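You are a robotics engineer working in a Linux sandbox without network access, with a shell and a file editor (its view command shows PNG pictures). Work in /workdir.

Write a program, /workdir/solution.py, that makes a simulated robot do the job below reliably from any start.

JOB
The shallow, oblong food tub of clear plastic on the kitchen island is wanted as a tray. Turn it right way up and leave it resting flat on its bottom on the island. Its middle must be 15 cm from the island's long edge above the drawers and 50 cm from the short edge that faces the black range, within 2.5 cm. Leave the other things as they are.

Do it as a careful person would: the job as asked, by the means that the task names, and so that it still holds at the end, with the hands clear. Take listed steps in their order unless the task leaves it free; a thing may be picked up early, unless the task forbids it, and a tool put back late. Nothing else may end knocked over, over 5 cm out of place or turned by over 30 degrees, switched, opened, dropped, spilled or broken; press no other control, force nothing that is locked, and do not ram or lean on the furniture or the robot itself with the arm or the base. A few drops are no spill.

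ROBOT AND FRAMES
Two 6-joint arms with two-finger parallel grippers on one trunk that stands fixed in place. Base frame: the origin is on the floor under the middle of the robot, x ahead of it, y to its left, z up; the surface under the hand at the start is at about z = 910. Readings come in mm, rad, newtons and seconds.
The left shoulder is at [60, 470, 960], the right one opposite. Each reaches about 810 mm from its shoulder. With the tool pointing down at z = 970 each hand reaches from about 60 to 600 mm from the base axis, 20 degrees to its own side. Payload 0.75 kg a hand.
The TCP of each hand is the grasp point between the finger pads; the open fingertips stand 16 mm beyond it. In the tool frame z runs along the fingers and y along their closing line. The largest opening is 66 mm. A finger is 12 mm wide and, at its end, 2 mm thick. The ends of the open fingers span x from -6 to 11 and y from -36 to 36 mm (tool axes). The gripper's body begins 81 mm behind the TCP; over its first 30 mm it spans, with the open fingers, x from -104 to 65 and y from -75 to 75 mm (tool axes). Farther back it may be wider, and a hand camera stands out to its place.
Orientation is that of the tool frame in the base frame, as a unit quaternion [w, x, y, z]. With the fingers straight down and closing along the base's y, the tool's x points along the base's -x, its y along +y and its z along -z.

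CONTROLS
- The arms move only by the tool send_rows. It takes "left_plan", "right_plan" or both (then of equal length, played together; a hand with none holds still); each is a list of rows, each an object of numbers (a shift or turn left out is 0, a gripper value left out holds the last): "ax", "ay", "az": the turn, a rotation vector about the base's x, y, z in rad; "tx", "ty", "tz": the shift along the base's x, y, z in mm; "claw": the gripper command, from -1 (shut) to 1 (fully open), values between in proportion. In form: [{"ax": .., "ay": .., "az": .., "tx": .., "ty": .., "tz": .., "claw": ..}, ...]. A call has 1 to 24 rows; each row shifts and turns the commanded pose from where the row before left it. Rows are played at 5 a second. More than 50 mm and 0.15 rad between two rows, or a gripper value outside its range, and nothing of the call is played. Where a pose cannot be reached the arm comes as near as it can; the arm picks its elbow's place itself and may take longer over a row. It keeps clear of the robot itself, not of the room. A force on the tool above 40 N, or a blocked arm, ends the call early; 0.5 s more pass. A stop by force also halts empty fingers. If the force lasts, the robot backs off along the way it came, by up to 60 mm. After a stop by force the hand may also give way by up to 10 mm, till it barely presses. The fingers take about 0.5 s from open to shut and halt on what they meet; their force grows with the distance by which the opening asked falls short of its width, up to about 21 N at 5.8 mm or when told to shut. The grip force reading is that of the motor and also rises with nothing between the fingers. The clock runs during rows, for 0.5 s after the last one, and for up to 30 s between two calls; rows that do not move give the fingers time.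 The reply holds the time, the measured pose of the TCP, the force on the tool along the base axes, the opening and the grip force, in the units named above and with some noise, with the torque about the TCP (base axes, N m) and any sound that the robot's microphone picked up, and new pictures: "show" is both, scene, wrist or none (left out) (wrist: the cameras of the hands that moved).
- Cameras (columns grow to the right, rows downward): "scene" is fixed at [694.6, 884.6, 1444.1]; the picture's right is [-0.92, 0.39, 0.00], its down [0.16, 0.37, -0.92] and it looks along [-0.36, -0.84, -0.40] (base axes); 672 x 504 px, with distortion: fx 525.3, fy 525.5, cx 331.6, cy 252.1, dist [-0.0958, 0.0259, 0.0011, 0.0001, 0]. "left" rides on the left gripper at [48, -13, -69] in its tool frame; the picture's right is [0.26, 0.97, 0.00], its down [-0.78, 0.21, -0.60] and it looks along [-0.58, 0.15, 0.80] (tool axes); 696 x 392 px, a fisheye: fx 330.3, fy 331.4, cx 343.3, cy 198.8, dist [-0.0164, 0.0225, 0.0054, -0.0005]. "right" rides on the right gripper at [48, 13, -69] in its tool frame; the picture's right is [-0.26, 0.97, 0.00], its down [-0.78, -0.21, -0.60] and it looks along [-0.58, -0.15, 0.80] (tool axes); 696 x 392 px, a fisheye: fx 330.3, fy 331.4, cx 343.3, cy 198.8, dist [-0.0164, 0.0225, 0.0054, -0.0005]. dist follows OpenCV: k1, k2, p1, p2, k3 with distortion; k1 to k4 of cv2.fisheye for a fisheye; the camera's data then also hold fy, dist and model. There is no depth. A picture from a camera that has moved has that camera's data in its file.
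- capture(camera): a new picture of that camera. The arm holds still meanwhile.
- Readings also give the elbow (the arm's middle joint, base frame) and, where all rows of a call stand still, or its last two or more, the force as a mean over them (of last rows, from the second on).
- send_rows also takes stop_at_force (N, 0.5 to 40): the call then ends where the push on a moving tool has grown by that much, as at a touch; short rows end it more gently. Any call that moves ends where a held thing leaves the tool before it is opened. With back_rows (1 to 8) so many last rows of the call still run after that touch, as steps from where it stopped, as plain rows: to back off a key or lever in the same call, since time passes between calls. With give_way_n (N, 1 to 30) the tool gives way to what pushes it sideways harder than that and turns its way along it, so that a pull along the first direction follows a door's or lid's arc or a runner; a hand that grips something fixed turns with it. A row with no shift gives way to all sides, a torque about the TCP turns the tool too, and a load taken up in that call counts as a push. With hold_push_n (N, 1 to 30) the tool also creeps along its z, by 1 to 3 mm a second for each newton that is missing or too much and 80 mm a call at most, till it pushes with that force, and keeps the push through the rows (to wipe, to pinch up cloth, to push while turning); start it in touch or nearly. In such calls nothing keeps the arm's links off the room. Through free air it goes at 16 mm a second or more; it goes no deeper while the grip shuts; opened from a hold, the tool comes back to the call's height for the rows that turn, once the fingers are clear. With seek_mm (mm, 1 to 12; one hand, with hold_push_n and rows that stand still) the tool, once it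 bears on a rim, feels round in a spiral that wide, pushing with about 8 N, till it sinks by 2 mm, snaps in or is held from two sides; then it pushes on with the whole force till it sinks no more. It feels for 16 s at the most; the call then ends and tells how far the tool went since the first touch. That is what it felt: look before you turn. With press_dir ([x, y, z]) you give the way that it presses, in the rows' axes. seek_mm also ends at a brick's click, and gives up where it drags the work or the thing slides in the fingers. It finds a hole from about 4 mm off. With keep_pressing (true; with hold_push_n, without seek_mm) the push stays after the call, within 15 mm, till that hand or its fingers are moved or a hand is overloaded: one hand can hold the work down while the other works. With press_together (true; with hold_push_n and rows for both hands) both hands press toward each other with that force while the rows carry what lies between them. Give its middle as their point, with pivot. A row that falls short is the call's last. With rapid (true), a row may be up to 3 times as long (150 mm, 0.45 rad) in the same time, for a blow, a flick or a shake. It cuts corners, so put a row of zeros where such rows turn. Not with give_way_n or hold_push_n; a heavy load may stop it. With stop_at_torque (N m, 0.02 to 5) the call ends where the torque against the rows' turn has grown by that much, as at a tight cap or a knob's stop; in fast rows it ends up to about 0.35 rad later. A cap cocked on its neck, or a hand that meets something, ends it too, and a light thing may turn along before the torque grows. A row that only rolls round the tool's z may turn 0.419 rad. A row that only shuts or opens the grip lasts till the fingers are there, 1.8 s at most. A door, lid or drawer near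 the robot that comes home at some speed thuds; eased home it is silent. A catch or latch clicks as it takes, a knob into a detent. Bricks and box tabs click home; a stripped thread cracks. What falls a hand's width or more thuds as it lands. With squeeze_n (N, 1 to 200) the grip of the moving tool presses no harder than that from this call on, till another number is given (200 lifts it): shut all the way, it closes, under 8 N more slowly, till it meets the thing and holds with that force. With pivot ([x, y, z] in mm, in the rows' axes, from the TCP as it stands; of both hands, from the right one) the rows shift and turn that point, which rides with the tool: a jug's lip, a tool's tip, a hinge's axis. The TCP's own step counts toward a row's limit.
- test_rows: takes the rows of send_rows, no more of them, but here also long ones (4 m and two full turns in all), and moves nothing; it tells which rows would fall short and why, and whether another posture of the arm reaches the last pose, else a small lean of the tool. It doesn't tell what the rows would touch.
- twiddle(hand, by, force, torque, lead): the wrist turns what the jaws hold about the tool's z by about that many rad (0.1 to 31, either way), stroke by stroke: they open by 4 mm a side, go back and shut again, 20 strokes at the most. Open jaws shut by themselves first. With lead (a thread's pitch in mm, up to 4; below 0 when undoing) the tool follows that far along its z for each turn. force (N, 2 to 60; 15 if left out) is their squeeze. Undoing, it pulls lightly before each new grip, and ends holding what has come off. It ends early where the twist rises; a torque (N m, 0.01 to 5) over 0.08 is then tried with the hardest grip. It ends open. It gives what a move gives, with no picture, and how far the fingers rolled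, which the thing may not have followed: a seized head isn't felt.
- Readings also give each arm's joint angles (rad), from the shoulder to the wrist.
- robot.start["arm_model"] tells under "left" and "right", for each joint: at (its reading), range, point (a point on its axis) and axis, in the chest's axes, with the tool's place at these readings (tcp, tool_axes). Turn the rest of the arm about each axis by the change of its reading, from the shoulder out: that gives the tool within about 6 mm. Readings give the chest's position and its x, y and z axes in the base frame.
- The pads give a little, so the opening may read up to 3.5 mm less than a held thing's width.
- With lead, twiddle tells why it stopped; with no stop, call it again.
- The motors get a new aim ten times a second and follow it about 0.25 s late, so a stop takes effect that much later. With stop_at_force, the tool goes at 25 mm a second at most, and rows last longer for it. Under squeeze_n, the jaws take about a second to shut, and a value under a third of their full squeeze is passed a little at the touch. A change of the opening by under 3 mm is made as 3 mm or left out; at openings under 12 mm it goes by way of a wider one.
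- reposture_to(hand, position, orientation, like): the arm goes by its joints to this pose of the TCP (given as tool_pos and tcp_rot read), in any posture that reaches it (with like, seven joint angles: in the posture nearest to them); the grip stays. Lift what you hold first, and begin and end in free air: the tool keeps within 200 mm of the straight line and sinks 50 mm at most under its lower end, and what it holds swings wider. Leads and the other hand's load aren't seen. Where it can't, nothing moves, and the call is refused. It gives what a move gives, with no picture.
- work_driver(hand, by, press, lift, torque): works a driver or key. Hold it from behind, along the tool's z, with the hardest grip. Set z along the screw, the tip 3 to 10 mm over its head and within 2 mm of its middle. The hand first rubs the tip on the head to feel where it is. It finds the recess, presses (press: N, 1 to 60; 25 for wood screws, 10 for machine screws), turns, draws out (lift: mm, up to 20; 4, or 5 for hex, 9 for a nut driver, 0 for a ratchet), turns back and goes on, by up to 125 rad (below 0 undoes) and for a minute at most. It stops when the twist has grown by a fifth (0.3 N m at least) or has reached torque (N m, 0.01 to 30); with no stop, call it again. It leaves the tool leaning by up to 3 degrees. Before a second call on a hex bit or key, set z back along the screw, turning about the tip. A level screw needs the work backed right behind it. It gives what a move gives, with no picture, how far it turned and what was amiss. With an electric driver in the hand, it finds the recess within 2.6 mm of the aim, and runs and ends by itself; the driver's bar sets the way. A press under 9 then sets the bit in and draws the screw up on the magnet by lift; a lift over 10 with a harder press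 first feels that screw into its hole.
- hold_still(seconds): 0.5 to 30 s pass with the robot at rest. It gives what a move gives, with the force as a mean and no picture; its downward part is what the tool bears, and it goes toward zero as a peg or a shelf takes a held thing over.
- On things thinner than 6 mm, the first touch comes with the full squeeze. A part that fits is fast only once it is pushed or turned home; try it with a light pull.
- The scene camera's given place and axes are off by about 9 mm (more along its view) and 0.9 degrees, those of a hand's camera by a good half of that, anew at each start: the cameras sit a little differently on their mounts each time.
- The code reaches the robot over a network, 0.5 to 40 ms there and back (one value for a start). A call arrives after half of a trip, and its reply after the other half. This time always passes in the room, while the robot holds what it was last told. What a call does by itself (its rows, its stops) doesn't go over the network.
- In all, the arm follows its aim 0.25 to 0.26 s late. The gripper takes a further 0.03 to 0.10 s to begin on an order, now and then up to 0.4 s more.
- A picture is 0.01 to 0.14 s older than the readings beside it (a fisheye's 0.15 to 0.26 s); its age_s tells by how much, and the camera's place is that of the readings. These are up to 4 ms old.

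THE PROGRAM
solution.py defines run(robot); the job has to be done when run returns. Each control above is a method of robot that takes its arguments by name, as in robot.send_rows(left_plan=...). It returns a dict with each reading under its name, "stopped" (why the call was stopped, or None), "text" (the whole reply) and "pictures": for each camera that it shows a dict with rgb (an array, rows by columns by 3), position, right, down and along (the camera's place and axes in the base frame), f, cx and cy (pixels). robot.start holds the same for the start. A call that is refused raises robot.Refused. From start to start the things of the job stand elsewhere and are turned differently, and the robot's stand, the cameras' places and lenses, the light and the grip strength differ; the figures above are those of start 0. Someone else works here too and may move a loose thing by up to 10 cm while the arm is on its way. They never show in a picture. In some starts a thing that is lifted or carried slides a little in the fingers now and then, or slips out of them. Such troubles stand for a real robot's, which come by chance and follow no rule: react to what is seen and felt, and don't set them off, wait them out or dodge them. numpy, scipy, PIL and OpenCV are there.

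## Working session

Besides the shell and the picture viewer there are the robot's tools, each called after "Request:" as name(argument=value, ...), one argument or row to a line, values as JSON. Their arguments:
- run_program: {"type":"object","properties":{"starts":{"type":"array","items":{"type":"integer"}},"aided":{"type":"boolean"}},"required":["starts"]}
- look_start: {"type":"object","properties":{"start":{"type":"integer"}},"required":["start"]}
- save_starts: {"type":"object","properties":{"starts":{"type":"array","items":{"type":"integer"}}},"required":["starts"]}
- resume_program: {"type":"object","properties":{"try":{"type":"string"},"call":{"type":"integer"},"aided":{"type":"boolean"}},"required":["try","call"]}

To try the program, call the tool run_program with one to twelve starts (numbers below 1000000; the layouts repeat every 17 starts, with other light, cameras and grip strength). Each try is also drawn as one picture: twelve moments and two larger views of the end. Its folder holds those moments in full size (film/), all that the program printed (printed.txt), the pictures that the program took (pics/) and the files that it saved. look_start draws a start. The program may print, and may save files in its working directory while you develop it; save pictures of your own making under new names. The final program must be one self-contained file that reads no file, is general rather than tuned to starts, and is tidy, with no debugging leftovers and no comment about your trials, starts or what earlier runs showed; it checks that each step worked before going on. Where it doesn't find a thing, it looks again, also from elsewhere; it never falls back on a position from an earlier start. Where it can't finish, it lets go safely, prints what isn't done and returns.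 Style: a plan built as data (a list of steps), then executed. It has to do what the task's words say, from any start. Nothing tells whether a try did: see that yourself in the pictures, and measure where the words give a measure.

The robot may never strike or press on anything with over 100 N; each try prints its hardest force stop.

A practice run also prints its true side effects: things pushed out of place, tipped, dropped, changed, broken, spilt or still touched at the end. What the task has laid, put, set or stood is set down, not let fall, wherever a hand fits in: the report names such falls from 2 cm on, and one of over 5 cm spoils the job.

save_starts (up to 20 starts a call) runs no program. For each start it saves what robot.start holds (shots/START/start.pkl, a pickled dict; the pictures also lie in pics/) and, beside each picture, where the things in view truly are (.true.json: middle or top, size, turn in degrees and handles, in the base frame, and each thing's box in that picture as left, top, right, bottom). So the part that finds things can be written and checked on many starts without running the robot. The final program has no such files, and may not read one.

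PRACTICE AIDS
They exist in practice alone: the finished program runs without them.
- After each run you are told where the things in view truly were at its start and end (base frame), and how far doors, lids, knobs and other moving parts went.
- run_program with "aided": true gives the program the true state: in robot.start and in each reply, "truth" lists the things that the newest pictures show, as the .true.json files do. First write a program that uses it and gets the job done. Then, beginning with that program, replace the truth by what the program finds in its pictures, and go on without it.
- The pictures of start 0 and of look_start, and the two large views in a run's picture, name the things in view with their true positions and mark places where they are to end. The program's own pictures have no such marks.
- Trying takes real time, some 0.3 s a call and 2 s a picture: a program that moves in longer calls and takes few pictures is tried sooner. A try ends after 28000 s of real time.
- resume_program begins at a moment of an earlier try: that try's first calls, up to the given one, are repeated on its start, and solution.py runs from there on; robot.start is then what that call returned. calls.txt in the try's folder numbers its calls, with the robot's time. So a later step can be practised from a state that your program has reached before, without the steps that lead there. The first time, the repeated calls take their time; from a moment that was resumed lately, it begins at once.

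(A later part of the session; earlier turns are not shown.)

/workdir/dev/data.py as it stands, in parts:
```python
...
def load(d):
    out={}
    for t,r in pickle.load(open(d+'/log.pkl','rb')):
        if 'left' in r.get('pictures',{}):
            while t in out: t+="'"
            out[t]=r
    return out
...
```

```bash
cd /workdir/runs/011_start3; cut -c1-230 out.txt | head -150
```

```text
Setback-scenario drop at row 7
   view 0.0s links [] rms 0.00 [0. 0. 0. 0. 0. 0.] pale -0.52
   view 0.3s links [107] rms 0.18 [ 0.  -0.   0.4 -2.7 -0.1  1. ] pale -0.50
   island [261.2 461.2 910. ] yaw -1.0 s 0.42
find the island's edge t 5.1 left [ 328.  287. 1157.] lag [ 4. -3. -7.] [13.9, -6.1, 9.8] gap 65.9 0.0 ([617.0, 200.0, 965.0], 89.0, 90)
   view 0.3s links [79, 105] rms 0.22 [ 0.  -0.   0.3 -2.5  0.1  1. ] pale -0.52
   search n=1 r=220 1.0s: (610,192) yaw 89 tilt 90 s 0.74 | (647,179) yaw 89 tilt 0 s 0.52 | (647,125) yaw 91 tilt 0 s 0.36 
   view 0.4s links [46, 68, 82] rms 0.25 [-0.   0.1  0.2 -2.5  0.2  1. ] pale -0.52
   search n=2 r=60 1.4s: (609,192) yaw 89 tilt 90 s 0.75 | (646,184) yaw 89 tilt 0 s 0.41 | (638,191) yaw 88 tilt 15 s 0.31 open 0.05
find the tub           t 10.9 left [ 428.  210. 1118.] lag [  4.  -3. -13.] [17.0, -11.4, 10.7] gap 65.9 0.1 ([617.0, 200.0, 965.0], 89.0, 90)
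   move left [84. -5.  6.] z [ 0.71 -0.01 -0.71] swing 50 [-0.44  1.    1.36  0.59  0.55  2.31] corner [260.7 463.2 910. ]
choose a grip          t 10.9 left [ 428.  210. 1118.] lag [  4.  -3. -13.] [17.0, -11.4, 10.7] gap 65.9 0.1 ([617.0, 200.0, 965.0], 89.0, 90)
   view 0.5s links [41, 91, 44] rms 0.28 [ 0.   0.2  0.4 -2.5  0.1  1. ] pale -0.51
   search n=1 r=120 0.1s: (610,191) yaw 89 tilt 90 s 0.83 | (609,158) yaw 89 tilt 90 s 0.32 | (611,242) yaw 88 tilt 90 s 0.28 
hover over the tub     t 19.6 left [ 494.  289. 1107.] lag [  2.  -3. -13.] [12.6, -8.4, 6.2] gap 65.9 0.0 ([617.0, 200.0, 965.0], 89.0, 90)
   view 0.5s links [49, 63] rms 0.30 [ 0.   0.2  0.4 -2.4 -0.   1. ] pale -0.50
   search n=1 r=120 0.1s: (611,192) yaw 88 tilt 90 s 0.78 | (630,65) yaw 113 tilt 90 s 0.28 | (609,139) yaw 89 tilt 90 s 0.19 
come near the tub      t 22.0 left [ 533.  274. 1040.] lag [-2. -2. -1.] [-3.8, 0.8, 4.0] gap 65.9 0.1 ([617.0, 200.0, 965.0], 89.0, 90)
   view 0.6s links [29, 38] rms 0.37 [ 0.   0.2  0.5 -2.4 -0.1  1. ] pale -0.51
   search n=1 r=120 0.1s: (612,191) yaw 88 tilt 90 s 0.69 | (620,73) yaw 105 tilt 90 s 0.36 | (637,153) yaw 77 tilt 90 s 0.24 
line up with its wall  t 24.2 left [557. 275. 983.] lag [-2. -2.  2.] [1.0, -2.3, 6.5] gap 65.9 0.1 ([617.0, 200.0, 965.0], 89.0, 90)
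straddle the wall      t 27.1 left [605. 274. 965.] lag [-4. -1. -5.] [-14.2, 7.1, -2.4] gap 65.9 0.1 ([617.0, 200.0, 965.0], 89.0, 90)
pinch the wall         t 28.7 left [605. 275. 965.] lag [-4. -0. -5.] [-11.2, 5.2, 0.0] gap 1.8 33.1 ([617.0, 199.0, 965.0], 89.0, 90)
lift the tub           t 32.1 left [555. 278. 985.] lag [0. 0. 0.] [8.6, -3.7, -0.4] gap 1.8 33.6 ([574.0, 202.0, 965.0], 89.0, 90)
Setback at lift the tub: simulated: the held thing left the tool
put down what is held  t 34.8 left [557. 277. 984.] lag [ 2.  0. 19.] [-3.9, 0.3, 14.7] gap 1.8 33.4 ([576.0, 201.0, 965.0], 89.0, 90)
let go                 t 36.2 left [557. 277. 985.] lag [0. 0. 0.] [1.1, 0.0, 1.4] gap 25.9 0.0 ([576.0, 201.0, 965.0], 89.0, 90)
Setback at let go: a pose was out of reach
find the island's edge t 36.2 left [557. 277. 985.] lag [0. 0. 0.] [1.1, 0.0, 1.4] gap 25.9 0.0 ([576.0, 201.0, 965.0], 89.0, 90)
   view 0.6s links [31, 51] rms 0.39 [ 0.   0.2  0.5 -2.4 -0.1  1. ] pale -0.50
   search n=1 r=220 1.2s: (561,250) yaw 87 tilt 90 s 0.45 | (583,20) yaw 136 tilt 90 s 0.40 | (757,254) yaw 137 tilt 90 s 0.29 
   view 0.5s links [31, 37, 73] rms 0.37 [ 0.   0.2  0.4 -2.3 -0.1  1. ] pale -0.50
   search n=2 r=60 1.2s: (564,269) yaw 85 tilt 90 s 0.35 | (609,238) yaw 264 tilt 45 s 0.24 | (593,263) yaw 85 tilt 15 s 0.21 open 0.05
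   view 0.5s links [21, 41, 78] rms 0.35 [ 0.   0.1  0.4 -2.4 -0.   0.9] pale -0.48
   search n=2 r=60 1.0s: (560,207) yaw 87 tilt 90 s 0.37 | (563,281) yaw 89 tilt 90 s 0.29 | (600,277) yaw 85 tilt 0 s 0.27 open -0.15
   view 0.8s links [79, 64, 47] rms 0.27 [ 0.   0.1  0.5 -2.4  0.   1.1] pale -0.51
   search n=2 r=60 0.7s: (573,21) yaw 125 tilt 90 s 0.10 | (588,35) yaw 138 tilt 75 s 0.08 | (549,-30) yaw 244 tilt 60 s 0.05 open 0.18
   view 0.6s links [87, 54, 100] rms 0.17 [ 0.   0.1  0.4 -2.4  0.1  1. ] pale -0.52
   search n=2 r=60 0.5s: (622,76) yaw 150 tilt 0 s 0.02 | (539,-44) yaw 114 tilt 90 s -0.00 | (611,82) yaw 331 tilt 15 s -0.04 open 0.15
   view 0.7s links [44, 57, 34] rms 0.17 [ 0.   0.1  0.3 -2.4  0.1  1.1] pale -0.50
   search n=1 r=220 1.0s: (560,247) yaw 86 tilt 90 s 0.55 | (624,324) yaw 11 tilt 0 s 0.36 | (551,20) yaw 135 tilt 90 s 0.33 
   view 0.6s links [32, 38, 64] rms 0.13 [ 0.   0.1  0.3 -2.4  0.   1.1] pale -0.50
   search n=2 r=60 1.1s: (562,247) yaw 85 tilt 90 s 0.41 | (562,280) yaw 89 tilt 90 s 0.34 | (597,234) yaw 84 tilt 0 s 0.22 open 0.06
   view 0.6s links [23, 43, 81] rms 0.30 [ 0.   0.1  0.3 -2.4  0.1  1.1] pale -0.48
   search n=2 r=60 1.2s: (558,207) yaw 85 tilt 90 s 0.38 | (562,280) yaw 89 tilt 90 s 0.30 | (593,277) yaw 83 tilt 15 s 0.28 open -0.04
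   view 0.6s links [10, 30, 40] rms 0.32 [ 0.  -0.   0.3 -2.4  0.2  1.1] pale -0.51
   search n=2 r=60 0.9s: (623,281) yaw 158 tilt 90 s 0.36 | (589,249) yaw 265 tilt 15 s 0.24 | (596,249) yaw 85 tilt 0 s 0.20 open 0.01
   view 0.6s links [11, 49, 82] rms 0.36 [-0.  -0.   0.3 -2.4  0.2  1.2] pale -0.48
   search n=2 r=60 0.6s: (617,273) yaw 152 tilt 90 s 0.12 | (618,272) yaw 331 tilt 75 s 0.09 | (630,267) yaw -2 tilt 0 s 0.08 open 0.25
   view 0.5s links [91, 48, 19] rms 0.36 [ 0.  -0.   0.3 -2.3  0.1  1.1] pale -0.51
   search n=1 r=220 0.8s: (538,-202) yaw 131 tilt 90 s 0.52 | (557,163) yaw 10 tilt 90 s 0.45 | (554,131) yaw 188 tilt 45 s 0.43 
   view 0.5s links [36, 16] rms 0.19 [ 0.  -0.1  0.1 -2.3  0.2  1.2] pale -0.52
   search n=2 r=60 0.4s: (492,-271) yaw 159 tilt 60 s 0.07 | (544,-268) yaw 22 tilt 90 s 0.04 | (515,-248) yaw 249 tilt 75 s -0.01 open -0.44
   view 0.6s links [46, 46] rms 0.19 [ 0.  -0.1 -0.  -2.3  0.2  1.1] pale -0.52
   search n=2 r=60 0.3s: (608,-137) yaw 129 tilt 90 s 0.05 | (598,-134) yaw 132 tilt 15 s -0.01 | (603,-135) yaw 128 tilt 75 s -0.03 open 0.28
   view 0.6s links [41, 43, 33] rms 0.14 [ 0.  -0.1 -0.  -2.3  0.3  1. ] pale -0.51
   search n=2 r=60 1.1s: (615,216) yaw 27 tilt 90 s 0.22 | (609,209) yaw 193 tilt 60 s 0.15 | (604,221) yaw 193 tilt 75 s 0.13 open -0.04
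   view 0.6s links [40, 48, 88] rms 0.17 [ 0.   0.   0.  -2.3  0.3  1. ] pale -0.51
   search n=2 r=60 1.0s: (601,220) yaw 27 tilt 90 s 0.21 | (611,151) yaw 152 tilt 90 s 0.17 | (603,230) yaw 203 tilt 45 s 0.17 open -0.01
   view 0.6s links [15, 45, 44] rms 0.17 [ 0.  -0.   0.1 -2.3  0.2  1.1] pale -0.46
   search n=1 r=220 1.1s: (580,482) yaw 9 tilt 45 s 0.31 | (562,470) yaw 9 tilt 0 s 0.27 | (509,240) yaw 111 tilt 90 s 0.21 
   view 0.6s links [63, 17, 13] rms 0.17 [ 0.   0.   0.3 -2.4  0.1  1. ] pale -0.52
   search n=1 r=220 0.9s: (756,-283) yaw 126 tilt 90 s 0.49 | (740,-225) yaw 105 tilt 90 s 0.38 | (488,-389) yaw 98 tilt 45 s 0.37 
   view 1.0s links [] rms 0.18 [-0.  0. -0.  0.  0. -0.] pale -0.54
   search n=2 r=60 0.7s: (814,-267) yaw 60 tilt 90 s 0.32 | (824,-315) yaw 25 tilt 90 s 0.26 | (820,-271) yaw 217 tilt 45 s 0.24 open 0.70
   view 1.1s links [29, 55] rms 0.14 [-0.1  0.1  0.1 -0.4 -1.4  2.8] pale -0.54
   search n=2 r=60 0.7s: (819,-285) yaw 56 tilt 90 s 0.26 | (825,-333) yaw 22 tilt 90 s 0.25 | (833,-286) yaw 215 tilt 45 s 0.22 open 0.66
   view 0.6s links [18, 53] rms 0.14 [-0.   0.   0.1 -0.3 -1.5  2.9] pale -0.53
   search n=2 r=60 0.8s: (766,-217) yaw 305 tilt 45 s 0.20 | (814,-283) yaw 51 tilt 90 s 0.19 | (813,-281) yaw 214 tilt 60 s 0.18 open -0.01
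   view 0.8s links [32, 8, 38] rms 0.13 [-0.1  0.1  0.1 -0.3 -1.6  2.7] pale -0.55
   search n=2 r=60 0.9s: (812,-295) yaw 57 tilt 90 s 0.24 | (788,-188) yaw 109 tilt 0 s 0.20 | (794,-290) yaw 227 tilt 75 s 0.16 open -0.02
   view 0.8s links [55, 104] rms 0.14 [ 0.3  0.1  0.3 -0.6 -1.8  3.3] pale -0.47
   search n=1 r=220 1.0s: (565,252) yaw 86 tilt 90 s 0.79 | (570,252) yaw 85 tilt 45 s 0.42 | (603,258) yaw 86 tilt 0 s 0.37 
   view 0.8s links [33, 35, 28] rms 0.14 [ 0.8 -0.1  0.1 -2.2  0.   0.8] pale -0.50
   search n=2 r=60 1.2s: (566,252) yaw 86 tilt 90 s 0.49 | (563,216) yaw 85 tilt 90 s 0.39 | (597,276) yaw 87 tilt 15 s 0.33 open 0.07
   view 0.9s links [23, 45, 77] rms 0.14 [ 0.8 -0.1  0.1 -2.2  0.   0.8] pale -0.49
   search n=2 r=60 1.2s: (564,216) yaw 86 tilt 90 s 0.39 | (570,287) yaw 84 tilt 90 s 0.34 | (596,274) yaw 86 tilt 15 s 0.26 open 0.01
   view 0.9s links [126, 46, 9] rms 0.22 [ 0.8 -0.1  0.2 -2.3 -0.1  0.9] pale -0.48
   search n=1 r=220 1.1s: (428,113) yaw 8 tilt 90 s 0.59 | (449,115) yaw 7 tilt 0 s 0.47 | (450,108) yaw 187 tilt 45 s 0.43 
   view 0.8s links [140, 142, 53] rms 0.23 [ 1.  -0.   0.3 -2.3 -0.1  0.8] pale -0.49
   search n=2 r=60 0.5s: (472,191) yaw 181 tilt 90 s 0.18 | (394,151) yaw 246 tilt 75 s 0.06 | (392,159) yaw 66 tilt 90 s 0.06 open 0.07
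   view 0.8s links [154, 128, 158] rms 0.22 [ 0.   0.1  0.4 -2.5  0.   1.1] pale -0.50
   search n=2 r=60 0.5s: (461,190) yaw 184 tilt 75 s 0.14 | (497,188) yaw 1 tilt 90 s 0.11 | (468,179) yaw 161 tilt 0 s -0.01 open -0.11
   view 0.6s links [61, 12, 22] rms 0.24 [ 0.  -0.1  0.1 -2.6  0.2  1.1] pale -0.21
   search n=2 r=60 0.5s: (120,-8) yaw 96 tilt 90 s 0.07 | (128,81) yaw 32 tilt 90 s 0.07 | (117,76) yaw 271 tilt 75 s 0.05 open -0.00
   view 0.6s links [49, 13, 50] rms 0.26 [ 0.  -0.   0.  -2.7  0.2  1. ] pale -0.21
   search n=2 r=60 0.4s: (122,-56) yaw 135 tilt 60 s 0.16 | (145,14) yaw 90 tilt 90 s 0.08 | (126,78) yaw 36 tilt 90 s 0.04 open 0.15
   view 0.7s links [20, 74] rms 0.22 [ 0.   0.   0.2 -2.5  0.1  1.3] pale -0.37
   search n=1 r=220 1.2s: (481,403) yaw 147 tilt 0 s 0.44 | (597,233) yaw 86 tilt 0 s 0.36 | (475,402) yaw 146 tilt 45 s 0.36 
   view 0.7s links [38, 53, 20] rms 0.22 [ 0.  -0.1  0.3 -2.5  0.1  1.3] pale -0.50
   search n=2 r=60 0.5s: (507,462) yaw 1 tilt 75 s 0.09 | (539,454) yaw 13 tilt 90 s 0.08 | (447,452) yaw 26 tilt 90 s 0.05 open -0.25
   view 0.9s links [55, 66, 150] rms 0.26 [ 0.  -0.   0.3 -2.4  0.   1.4] pale -0.47
   search n=2 r=60 0.6s: (492,478) yaw 2 tilt 90 s 0.15 | (419,474) yaw 3 tilt 90 s 0.05 | (493,464) yaw 2 tilt 75 s -0.01 open -0.07
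   view 0.8s links [32, 37, 22] rms 0.22 [ 0.   0.   0.4 -2.4 -0.   1.3] pale -0.51
   search n=2 r=60 1.5s: (564,276) yaw 86 tilt 90 s 0.41 | (557,192) yaw 85 tilt 90 s 0.40 | (602,267) yaw 84 tilt 0 s 0.26 open 0.02
   view 0.8s links [17, 39, 90] rms 0.29 [ 0.   0.1  0.5 -2.3 -0.1  1.2] pale -0.49
   search n=2 r=60 1.6s: (558,192) yaw 84 tilt 90 s 0.36 | (561,220) yaw 85 tilt 90 s 0.32 | (602,282) yaw 85 tilt 0 s 0.28 open 0.01
   view 0.6s links [53, 29] rms 0.33 [ 0.   0.1  0.5 -2.3 -0.1  1.1] pale -0.49
   search n=1 r=220 1.3s: (432,-19) yaw 188 tilt 45 s 0.57 | (456,-2) yaw 10 tilt 0 s 0.43 | (333,-344) yaw 121 tilt 45 s 0.41 
   view 0.8s links [129, 58, 46] rms 0.31 [ 0.   0.   0.2 -2.2  0.1  1.1] pale -0.49
   search n=2 r=60 0.6s: (429,28) yaw 7 tilt 90 s 0.18 | (459,31) yaw 8 tilt 30 s 0.13 | (502,33) yaw 167 tilt 90 s 0.09 open -0.25
   view 0.9s links [146, 58, 124] rms 0.30 [ 0.  -0.   0.1 -2.3  0.2  1.1] pale -0.50
   search n=2 r=60 0.5s: (390,-88) yaw 105 tilt 90 s 0.04 | (471,55) yaw 156 tilt 0 s -0.02 | (388,-83) yaw 155 tilt 60 s -0.05 open -0.53
   view 0.6s links [] rms 0.29 [ 0.   0.   0.1 -2.3  0.2  1. ] pale -0.36
   search n=2 r=60 0.0s:  
   view 0.8s links [11, 11] rms 0.31 [-0.   0.6  0.4 -2.4  0.6  1. ] pale -0.38
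   search n=2 r=60 0.0s:  
find the tub           t 192.6 left [ 277.  -61. 1114.] lag [ -3.   1. -26.] [-15.0, 15.9, -6.1] gap 25.9 0.1 ([569.0, 252.0, 965.0], 86.0, 90)
Setback at find the tub: the tub is not to be seen
put down what is held  t 192.6 left [ 277.  -61. 1114.] lag [ -3.   1. -26.] [-15.0, 15.9, -6.1] gap 25.9 0.1 ([569.0, 252.0, 965.0], 86.0, 90)
let go                 t 198.8 left [ 333.  -53. 1147.] lag [ -2.  -0. -26.] [-6.9, 7.2, -4.4] gap 65.9 0.0 ([569.0, 252.0, 965.0], 86.0, 90)
find the island's edge t 198.8 left [ 333.  -53. 1147.] lag [ -2.  -0. -26.] [-6.9, 7.2, -4.4] gap 65.9 0.0 ([569.0, 252.0, 965.0], 86.0, 90)
   view 1.0s links [90, 22, 9] rms 0.29 [-0.   0.4  0.3 -2.5  0.6  1.2] pale -0.49
   search n=1 r=220 1.5s: (170,200) yaw 89 tilt 90 s 0.47 | (135,201) yaw 89 tilt 0 s 0.45 | (160,174) yaw 89 tilt 45 s 0.43 
   view 0.9s links [62, 69, 16] rms 0.32 [-0.   0.2  0.3 -2.8  0.4  1.2] pale -0.30
   search n=2 r=60 0.7s: (94,259) yaw 89 tilt 90 s 0.21 | (107,209) yaw 269 tilt 75 s 0.21 | (106,171) yaw 269 tilt 75 s 0.16 open -0.01
   view 1.0s links [67, 60, 80] rms 0.35 [-0.   0.3  0.5 -2.7  0.3  1.2] pale -0.31
   search n=2 r=60 0.7s: (107,209) yaw 269 tilt 75 s 0.16 | (94,178) yaw 89 tilt 90 s 0.16 | (124,277) yaw 272 tilt 75 s 0.07 open 0.04
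   view 1.0s links [53, 32, 52] rms 0.28 [-0.   0.1  0.3 -2.7  0.1  1. ] pale -0.22
   search n=2 r=60 1.0s: (88,146) yaw 89 tilt 90 s 0.22 | (76,145) yaw 89 tilt 75 s 0.20 | (87,115) yaw 88 tilt 90 s 0.18 open -0.01
   view 1.0s links [48, 33, 55] rms 0.53 [-0.   0.1  0.3 -2.9  0.1  0.9] pale -0.23
   search n=2 r=60 1.0s: (91,151) yaw 89 tilt 90 s 0.16 | (104,152) yaw 269 tilt 75 s 0.14 | (103,107) yaw 268 tilt 75 s 0.12 open -0.01
   view 0.9s links [61, 79, 8] rms 0.52 [-0.   0.   0.1 -2.7  0.2  0.8] pale -0.52
   search n=1 r=220 1.1s: (561,245) yaw 86 tilt 90 s 0.75 | (596,237) yaw 86 tilt 0 s 0.47 | (565,296) yaw 86 tilt 90 s 0.46 
   view 0.9s links [32, 48, 82] rms 0.51 [-0.   0.2  0.3 -2.7  0.2  0.9] pale -0.51
   search n=2 r=60 1.5s: (561,245) yaw 86 tilt 90 s 0.79 | (563,281) yaw 86 tilt 90 s 0.48 | (595,237) yaw 86 tilt 0 s 0.41 open 0.05
find the tub           t 224.9 left [ 408.  254. 1112.] lag [  2.  -1. -31.] [15.1, -8.3, 9.4] gap 65.9 0.0 ([569.0, 252.0, 965.0], 86.0, 90)
   move left [84. -5.  6.] z [ 0.71 -0.05 -0.71] swing 50 [-0.35  1.19  1.65  0.52  0.39  2.45] corner [259.7 463.7 910. ]
choose a grip          t 224.9 left [ 408.  254. 1112.] lag [  2.  -1. -31.] [15.1, -8.3, 9.4] gap 65.9 0.0 ([569.0, 252.0, 965.0], 86.0, 90)
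   view 0.8s links [35, 47, 38] rms 0.47 [-0.   0.2  0.4 -2.6  0.1  1. ] pale -0.51
   search n=1 r=120 0.1s: (562,244) yaw 85 tilt 90 s 0.80 | (565,285) yaw 85 tilt 90 s 0.35 | (559,209) yaw 86 tilt 90 s 0.31 
hover over the tub     t 234.4 left [ 447.  346. 1091.] lag [ -1.  -1. -29.] [11.8, -7.4, 6.3] gap 65.9 0.0 ([569.0, 252.0, 965.0], 86.0, 90)
   view 0.7s links [12, 54] rms 0.27 [-0.   0.2  0.4 -2.4  0.   1.1] pale -0.50
   search n=1 r=120 0.1s: (562,244) yaw 85 tilt 90 s 0.77 | (557,168) yaw 108 tilt 90 s 0.27 | (572,283) yaw 66 tilt 90 s 0.19 
come near the tub      t 237.2 left [ 488.  336. 1022.] lag [ -5.   1. -18.] [0.8, -2.7, 7.1] gap 65.9 0.1 ([569.0, 252.0, 965.0], 86.0, 90)
   view 0.4s links [24] rms 0.25 [-0.   0.1  0.4 -2.3 -0.1  1.1] pale -0.52
   search n=1 r=120 0.1s: (564,244) yaw 85 tilt 90 s 0.75 | (560,204) yaw 94 tilt 90 s 0.29 | (586,309) yaw 52 tilt 90 s 0.23 
line up with its wall  t 239.6 left [511. 334. 963.] lag [ -4.   1. -18.] [0.5, -1.1, 7.2] gap 65.9 0.0 ([569.0, 252.0, 965.0], 86.0, 90)
straddle the wall      t 242.4 left [557. 331. 945.] lag [ -8.   2. -25.] [-12.5, 3.4, 0.3] gap 65.9 0.1 ([569.0, 252.0, 965.0], 86.0, 90)
pinch the wall         t 244.3 left [558. 330. 946.] lag [ -6.   1. -24.] [-12.2, 5.2, 1.1] gap 1.8 33.2 ([569.0, 253.0, 965.0], 86.0, 90)
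lift the tub           t 246.3 left [505. 336. 949.] lag [ -3.   3. -35.] [14.1, -2.9, -4.1] gap 1.8 32.9 ([518.0, 258.0, 968.0], 86.0, 89)
turn it right way up a t 253.2 left [328.  12. 954.] lag [ -3.   6. -26.] [-10.5, 12.8, 0.8] gap 1.8 33.0 ([407.0, -28.0, 942.0], 137.0, 2)
set it down            t 255.7 left [329.   6. 941.] lag [0. 0. 0.] [-3.1, 2.8, -2.1] gap 1.8 33.2 ([408.0, -34.0, 931.0], 137.0, 0)
Setback at set it down: stopped in row 10 (left hand): the force on the tool changed by as much as was asked; the commanded pose now lies on the row's line, as far along as the tool got
put down what is held  t 256.9 left [329.   6. 941.] lag [0. 0. 2.] [-6.8, 6.9, 0.0] gap 1.8 32.8 ([408.0, -34.0, 931.0], 137.0, 1)
let go                 t 264.0 left [ 314.   31. 1089.] lag [  3.  -4. -11.] [0.7, -1.9, -4.3] gap 65.9 0.0 ([408.0, -34.0, 930.0], 137.0, 0)
find the island's edge t 264.0 left [ 314.   31. 1089.] lag [  3.  -4. -11.] [0.7, -1.9, -4.3] gap 65.9 0.0 ([408.0, -34.0, 930.0], 137.0, 0)
   view 0.9s links [152, 63] rms 0.31 [ 0.   0.1  0.6 -2.4 -0.2  1.1] pale -0.51
   search n=1 r=220 1.1s: (401,-42) yaw 136 tilt 0 s 0.86 | (237,171) yaw 89 tilt 45 s 0.50 | (186,-70) yaw 89 tilt 90 s 0.40 
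   view 1.0s links [148, 76, 132] rms 0.36 [ 0.   0.   0.4 -2.3 -0.1  1.1] pale -0.48
```

```bash
cd /workdir/dev; python3 - <<'E'
import pickle
s=pickle.load(open('../shots/0/start.pkl','rb'))
print(s['arm_model']['left'])
log=pickle.load(open('../runs/011_start3/log.pkl','rb'))
for step,r in log:
    if 'out of reach' in r.get('text','') or r.get('stopped'): print(step, r['text'][:900]); print('---')
E
```

```text
{'at': [-0.00175, -0.33545, 0.0, 1.58406, 0.0007, 1.90119, -0.00419], 'range': [[-3.05433, 3.05433], [-1.81514, 1.22173], [0.0, 0.0], [0.03491, 3.10669], [-3.05433, 3.05433], [-1.8326, 2.19911], [-3.05433, 3.05433]], 'point': [[60.0, 470.0, -48.0], [60.0, 470.0, 0.0], [60.0, 470.0, 0.0], [17.5, 469.9, 302.9], [207.2, 470.3, 366.2], [302.0, 470.4, 397.9], [301.2, 470.4, 293.1]], 'axis': [[0.0, 0.0, -1.0], [-0.0018, 1.0, 0.0], [0.0, 0.0, 0.0], [-0.0018, 1.0, 0.0], [-0.9486, -0.0017, -0.3166], [-0.0016, 1.0, -0.0007], [0.0083, 0.0007, 1.0]], 'slides': [False, False, False, False, False, False, False], 'tcp': [300.5, 470.3, 198.1], 'tool_axes': [[-1.0, 0.0017, 0.0075], [0.0017, 1.0, -0.0007], [-0.0075, -0.0007, -1.0]]}
let go t: 36.2
left_tool_pos: [560.9, 279.4, 988.4]
left_tcp_rot: [-0.006, 0.925, -0.018, 0.379]
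left_wrist_force: [1.1, 0.0, 1.4]
left_mean force: [0.52, -0.31, 0.86]
left_torque: [0.04, 0.15, 0.13]
left_finger_gap: 25.9
left_grip_force: 0.0
left_joint angles: [0.485, 0.236, 0.0, 1.7, -0.632, 0.583, -2.274]
left_elbow: [172.9, 410.1, 1237.9]
left hand out of reach, approached as far as the arm can: row 1 (row 1: the arm can't take that pose from this posture; short by 0.0 mm and 0.052 rad)
right_tool_pos: [300.3, -469.8, 1158.3]
right_tcp_rot: [-0.004, -0.001, 1.0, 0.002]
right_wrist_force: [0.1, 1.2, -0.3]
right_mean force: [-0.43, -0.05, -0.18]
right_torque: [-0.01, -0.03, -0.02]
right_finger_gap: 65.9
right_grip_force: 0.0
right_joint angles: [-0.003, -0.335, 0.0, 1.583, 0.005, 1.902, -0.003]
right_elbow: [17.8, -470.1, 1263.0]
left joints allow a turn about the tool's z of: [0.698, -5.236]
---
set it down t: 255.7
left_tool_pos: [332.8, 9.8, 936.8]
left_tcp_rot: [0.146, 0.855, 0.368, -0.335]
left_wrist_force: [-3.1, 2.8, -2.1]
left_torque: [-0.27, -0.12, 0.28]
left_finger_gap: 1.8
left_grip_force: 33.2
left_joint angles: [0.778, 0.632, 0.0, 1.22, 0.771, 1.347, -1.752]
left_elbow: [220.1, 312.1, 1167.0]
right_tool_pos: [296.8, -467.0, 1158.9]
right_tcp_rot: [-0.017, -0.03, 0.999, 0.007]
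right_wrist_force: [-0.2, -0.7, 0.0]
right_torque: [0.02, -0.02, -0.01]
right_finger_gap: 65.9
right_grip_force: 0.1
right_joint angles: [0.002, -0.33, 0.0, 1.578, 0.014, 1.929, -0.056]
right_elbow: [18.9, -470.1, 1263.1]
left joints allow a turn about the tool's z of: [1.222, -4.712]
chest position: [-0.1, 0.0, 960.1]
chest axes: [[1.0, 0.0, 0.0], [0.0, 1.0, 0.0], [0.0, 0.0, 1.0]]
stopped in row 10 (left hand): the force on the tool changed by as much as was asked; the commanded pose now lies on the row's 
---
```

```bash
cd /workdir/dev; python3 - <<'E'
import pickle
log=pickle.load(open('../runs/011_start3/log.pkl','rb'))
for step,r in log:
    if 26<r['t']<45: print(step[:20], r['t'], r['left_tool_pos'], r['left_tcp_rot'], r['left_wrist_force'], r['left_torque'], r['left_finger_gap'], r['left_joint angles'], r.get('stopped'))
E
cat ../runs/011_start3/calls.txt | sed -n 1,32p | cut -c1-400; ls ../runs/011_start3 ../runs/011_start3/pics | head -40
```

```text
1 3.1 s send_rows
2 3.2 s capture
3 5.1 s send_rows
4 5.2 s capture
5 7.4 s send_rows
6 7.4 s capture
7 10.9 s send_rows
8 11.0 s capture
9 18.3 s send_rows
10 19.6 s send_rows
11 19.6 s capture
12 22.0 s send_rows
13 22.1 s capture
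14 24.2 s send_rows
15 24.2 s capture
16 27.1 s send_rows
17 28.7 s send_rows
18 31.0 s send_rows
19 32.1 s send_rows
20 32.9 s send_rows
21 34.8 s send_rows
22 36.2 s send_rows
23 41.6 s send_rows
24 43.2 s send_rows
25 43.2 s capture
26 47.0 s send_rows
27 47.1 s capture
28 50.6 s send_rows
29 50.6 s capture
30 54.6 s send_rows
31 54.6 s capture
32 57.9 s send_rows
../runs/011_start3:
calls.txt
film
film.png
log.pkl
out.txt
pics
printed.txt
solution.py

../runs/011_start3/pics:
000_left.json
000_left.png
000_right.json
000_right.png
000_scene.json
000_scene.png
002_left.json
002_left.png
005_left.json
005_left.png
007_left.json
007_left.png
010_left.json
010_left.png
014_left.json
014_left.png
016_left.json
016_left.png
019_left.json
019_left.png
024_scene.json
024_scene.png
031_left.json
031_left.png
034_left.json
034_left.png
036_left.json
036_left.png
039_left.jsonTraceback (most recent call last):
  File "<stdin>", line 4, in <module>
KeyError: 't'
```

```bash
cd /workdir/dev; python3 - <<'E'
import pickle
log=pickle.load(open('../runs/011_start3/log.pkl','rb'))
for step,r in log:
    if 't' in r and 'left_tool_pos' in r and 26<r['t']<45: print(step[:20], r['t'], r['left_tool_pos'], r['left_tcp_rot'], r['left_wrist_force'], r['left_torque'], r['left_finger_gap'], r['left_joint angles'], r.get('stopped'))
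for step,r in log:
    if 't' in r and 30<r['t']<35: print(r['text']); print()
E
```

```text
straddle the wall 27.1 [608.5, 276.9, 968.1] [-0.004, 0.926, -0.02, 0.378] [-14.2, 7.1, -2.4] [-0.16, -0.29, -0.22] 65.9 [0.438, 0.393, 0.0, 1.531, -0.574, 0.565, -2.361] None
pinch the wall 28.7 [608.8, 277.2, 968.4] [-0.004, 0.926, -0.022, 0.376] [-11.2, 5.2, 0.0] [-0.17, -0.39, -0.24] 1.8 [0.436, 0.393, 0.0, 1.527, -0.564, 0.567, -2.374] None
lift the tub 31.0 [560.3, 280.4, 989.1] [-0.011, 0.929, -0.021, 0.37] [12.3, -6.1, -3.7] [-0.19, -0.3, -0.28] 13.0 [0.483, 0.237, 0.0, 1.686, -0.604, 0.611, -2.309] None
lift the tub 32.1 [559.3, 280.0, 989.1] [-0.012, 0.929, -0.02, 0.369] [8.6, -3.7, -0.4] [-0.24, -0.31, -0.31] 1.8 [0.487, 0.237, 0.0, 1.686, -0.604, 0.616, -2.307] None
lift the tub 32.9 [558.3, 280.0, 988.8] [-0.011, 0.931, -0.02, 0.365] [-4.2, 2.6, 0.3] [-0.33, -0.71, -0.26] 1.8 [0.485, 0.236, 0.0, 1.682, -0.585, 0.621, -2.325] None
put down what is hel 34.8 [561.0, 279.6, 988.2] [-0.006, 0.925, -0.019, 0.378] [-3.9, 0.3, 14.7] [0.2, -0.08, 0.12] 1.8 [0.485, 0.236, 0.0, 1.7, -0.632, 0.583, -2.276] None
let go 36.2 [560.9, 279.4, 988.4] [-0.006, 0.925, -0.018, 0.379] [1.1, 0.0, 1.4] [0.04, 0.15, 0.13] 25.9 [0.485, 0.236, 0.0, 1.7, -0.632, 0.583, -2.274] None
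find the tub 41.6 [481.5, 312.7, 1088.0] [0.021, 0.274, 0.942, -0.191] [-11.5, 1.9, -5.1] [0.07, -0.19, 0.05] 25.9 [0.188, 0.302, 0.0, 1.121, 0.389, 1.703, -0.323] None
find the tub 43.2 [462.2, 313.1, 1119.1] [-0.071, 0.137, 0.952, -0.264] [-19.9, 1.5, -11.8] [0.02, -0.43, 0.25] 25.9 [0.136, 0.337, 0.0, 1.014, 0.565, 1.901, 0.005] None
t: 31.0
left_tool_pos: [560.3, 280.4, 989.1]
left_tcp_rot: [-0.011, 0.929, -0.021, 0.37]
left_wrist_force: [12.3, -6.1, -3.7]
left_mean force: [14.54, -5.79, -2.36]
left_torque: [-0.19, -0.3, -0.28]
left_finger_gap: 13.0
left_grip_force: 0.1
left_joint angles: [0.483, 0.237, 0.0, 1.686, -0.604, 0.611, -2.309]
left_elbow: [173.9, 410.2, 1238.0]
right_tool_pos: [300.3, -469.8, 1158.4]
right_tcp_rot: [-0.004, -0.001, 1.0, 0.002]
right_wrist_force: [-0.8, 0.4, -0.2]
right_mean force: [-0.46, 0.19, -0.37]
right_torque: [-0.08, -0.01, -0.02]
right_finger_gap: 65.9
right_grip_force: 0.0
right_joint angles: [-0.003, -0.335, 0.0, 1.583, 0.005, 1.902, -0.003]
right_elbow: [17.8, -470.1, 1263.0]
left joints allow a turn about the tool's z of: [0.698, -5.236]
chest position: [-0.1, 0.0, 960.1]
chest axes: [[1.0, 0.0, 0.0], [0.0, 1.0, 0.0], [0.0, 0.0, 1.0]]

t: 32.1
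left_tool_pos: [559.3, 280.0, 989.1]
left_tcp_rot: [-0.012, 0.929, -0.02, 0.369]
left_wrist_force: [8.6, -3.7, -0.4]
left_mean force: [9.39, -3.64, -0.82]
left_torque: [-0.24, -0.31, -0.31]
left_finger_gap: 1.8
left_grip_force: 33.6
left_joint angles: [0.487, 0.237, 0.0, 1.686, -0.604, 0.616, -2.307]
left_elbow: [172.9, 410.1, 1237.9]
right_tool_pos: [300.3, -469.8, 1158.4]
right_tcp_rot: [-0.004, -0.001, 1.0, 0.002]
right_wrist_force: [-0.9, 0.8, 0.1]
right_mean force: [-0.28, 0.19, -0.36]
right_torque: [-0.07, -0.05, 0.0]
right_finger_gap: 65.9
right_grip_force: 0.0
right_joint angles: [-0.003, -0.335, 0.0, 1.583, 0.005, 1.902, -0.003]
right_elbow: [17.8, -470.1, 1263.0]
left joints allow a turn about the tool's z of: [0.698, -5.236]
chest position: [-0.1, 0.0, 960.1]
chest axes: [[1.0, 0.0, 0.0], [0.0, 1.0, 0.0], [0.0, 0.0, 1.0]]

t: 32.9
left_tool_pos: [558.3, 280.0, 988.8]
left_tcp_rot: [-0.011, 0.931, -0.02, 0.365]
left_wrist_force: [-4.2, 2.6, 0.3]
left_torque: [-0.33, -0.71, -0.26]
left_finger_gap: 1.8
left_grip_force: 33.2
left_joint angles: [0.485, 0.236, 0.0, 1.682, -0.585, 0.621, -2.325]
left_elbow: [172.9, 410.1, 1237.9]
right_tool_pos: [300.3, -469.8, 1158.4]
right_tcp_rot: [-0.004, -0.001, 1.0, 0.002]
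right_wrist_force: [-0.6, 0.0, 0.5]
right_torque: [-0.02, -0.03, -0.02]
right_finger_gap: 65.9
right_grip_force: 0.0
right_joint angles: [-0.003, -0.335, 0.0, 1.583, 0.005, 1.902, -0.003]
right_elbow: [17.8, -470.1, 1263.0]
left joints allow a turn about the tool's z of: [0.698, -5.411]
chest position: [-0.2, 0.0, 960.1]
chest axes: [[1.0, 0.0, 0.0001], [0.0, 1.0, 0.0], [-0.0001, 0.0, 1.0]]

t: 34.8
left_tool_pos: [561.0, 279.6, 988.2]
left_tcp_rot: [-0.006, 0.925, -0.019, 0.378]
left_wrist_force: [-3.9, 0.3, 14.7]
left_mean force: [-1.39, -0.46, 16.8]
left_torque: [0.2, -0.08, 0.12]
left_finger_gap: 1.8
left_grip_force: 33.4
left_joint angles: [0.485, 0.236, 0.0, 1.7, -0.632, 0.583, -2.276]
left_elbow: [172.9, 410.1, 1237.9]
right_tool_pos: [300.3, -469.8, 1158.4]
right_tcp_rot: [-0.004, -0.001, 1.0, 0.002]
right_wrist_force: [-0.9, 0.0, -0.2]
right_mean force: [-0.16, 0.15, -0.4]
right_torque: [-0.04, -0.01, -0.04]
right_finger_gap: 65.9
right_grip_force: 0.2
right_joint angles: [-0.003, -0.335, 0.0, 1.583, 0.005, 1.902, -0.003]
right_elbow: [17.8, -470.1, 1263.0]
left joints allow a turn about the tool's z of: [0.698, -5.236]
chest position: [-0.4, -0.1, 960.1]
chest axes: [[1.0, 0.0, 0.0004], [0.0, 1.0, 0.0001], [-0.0004, -0.0001, 1.0]]
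```

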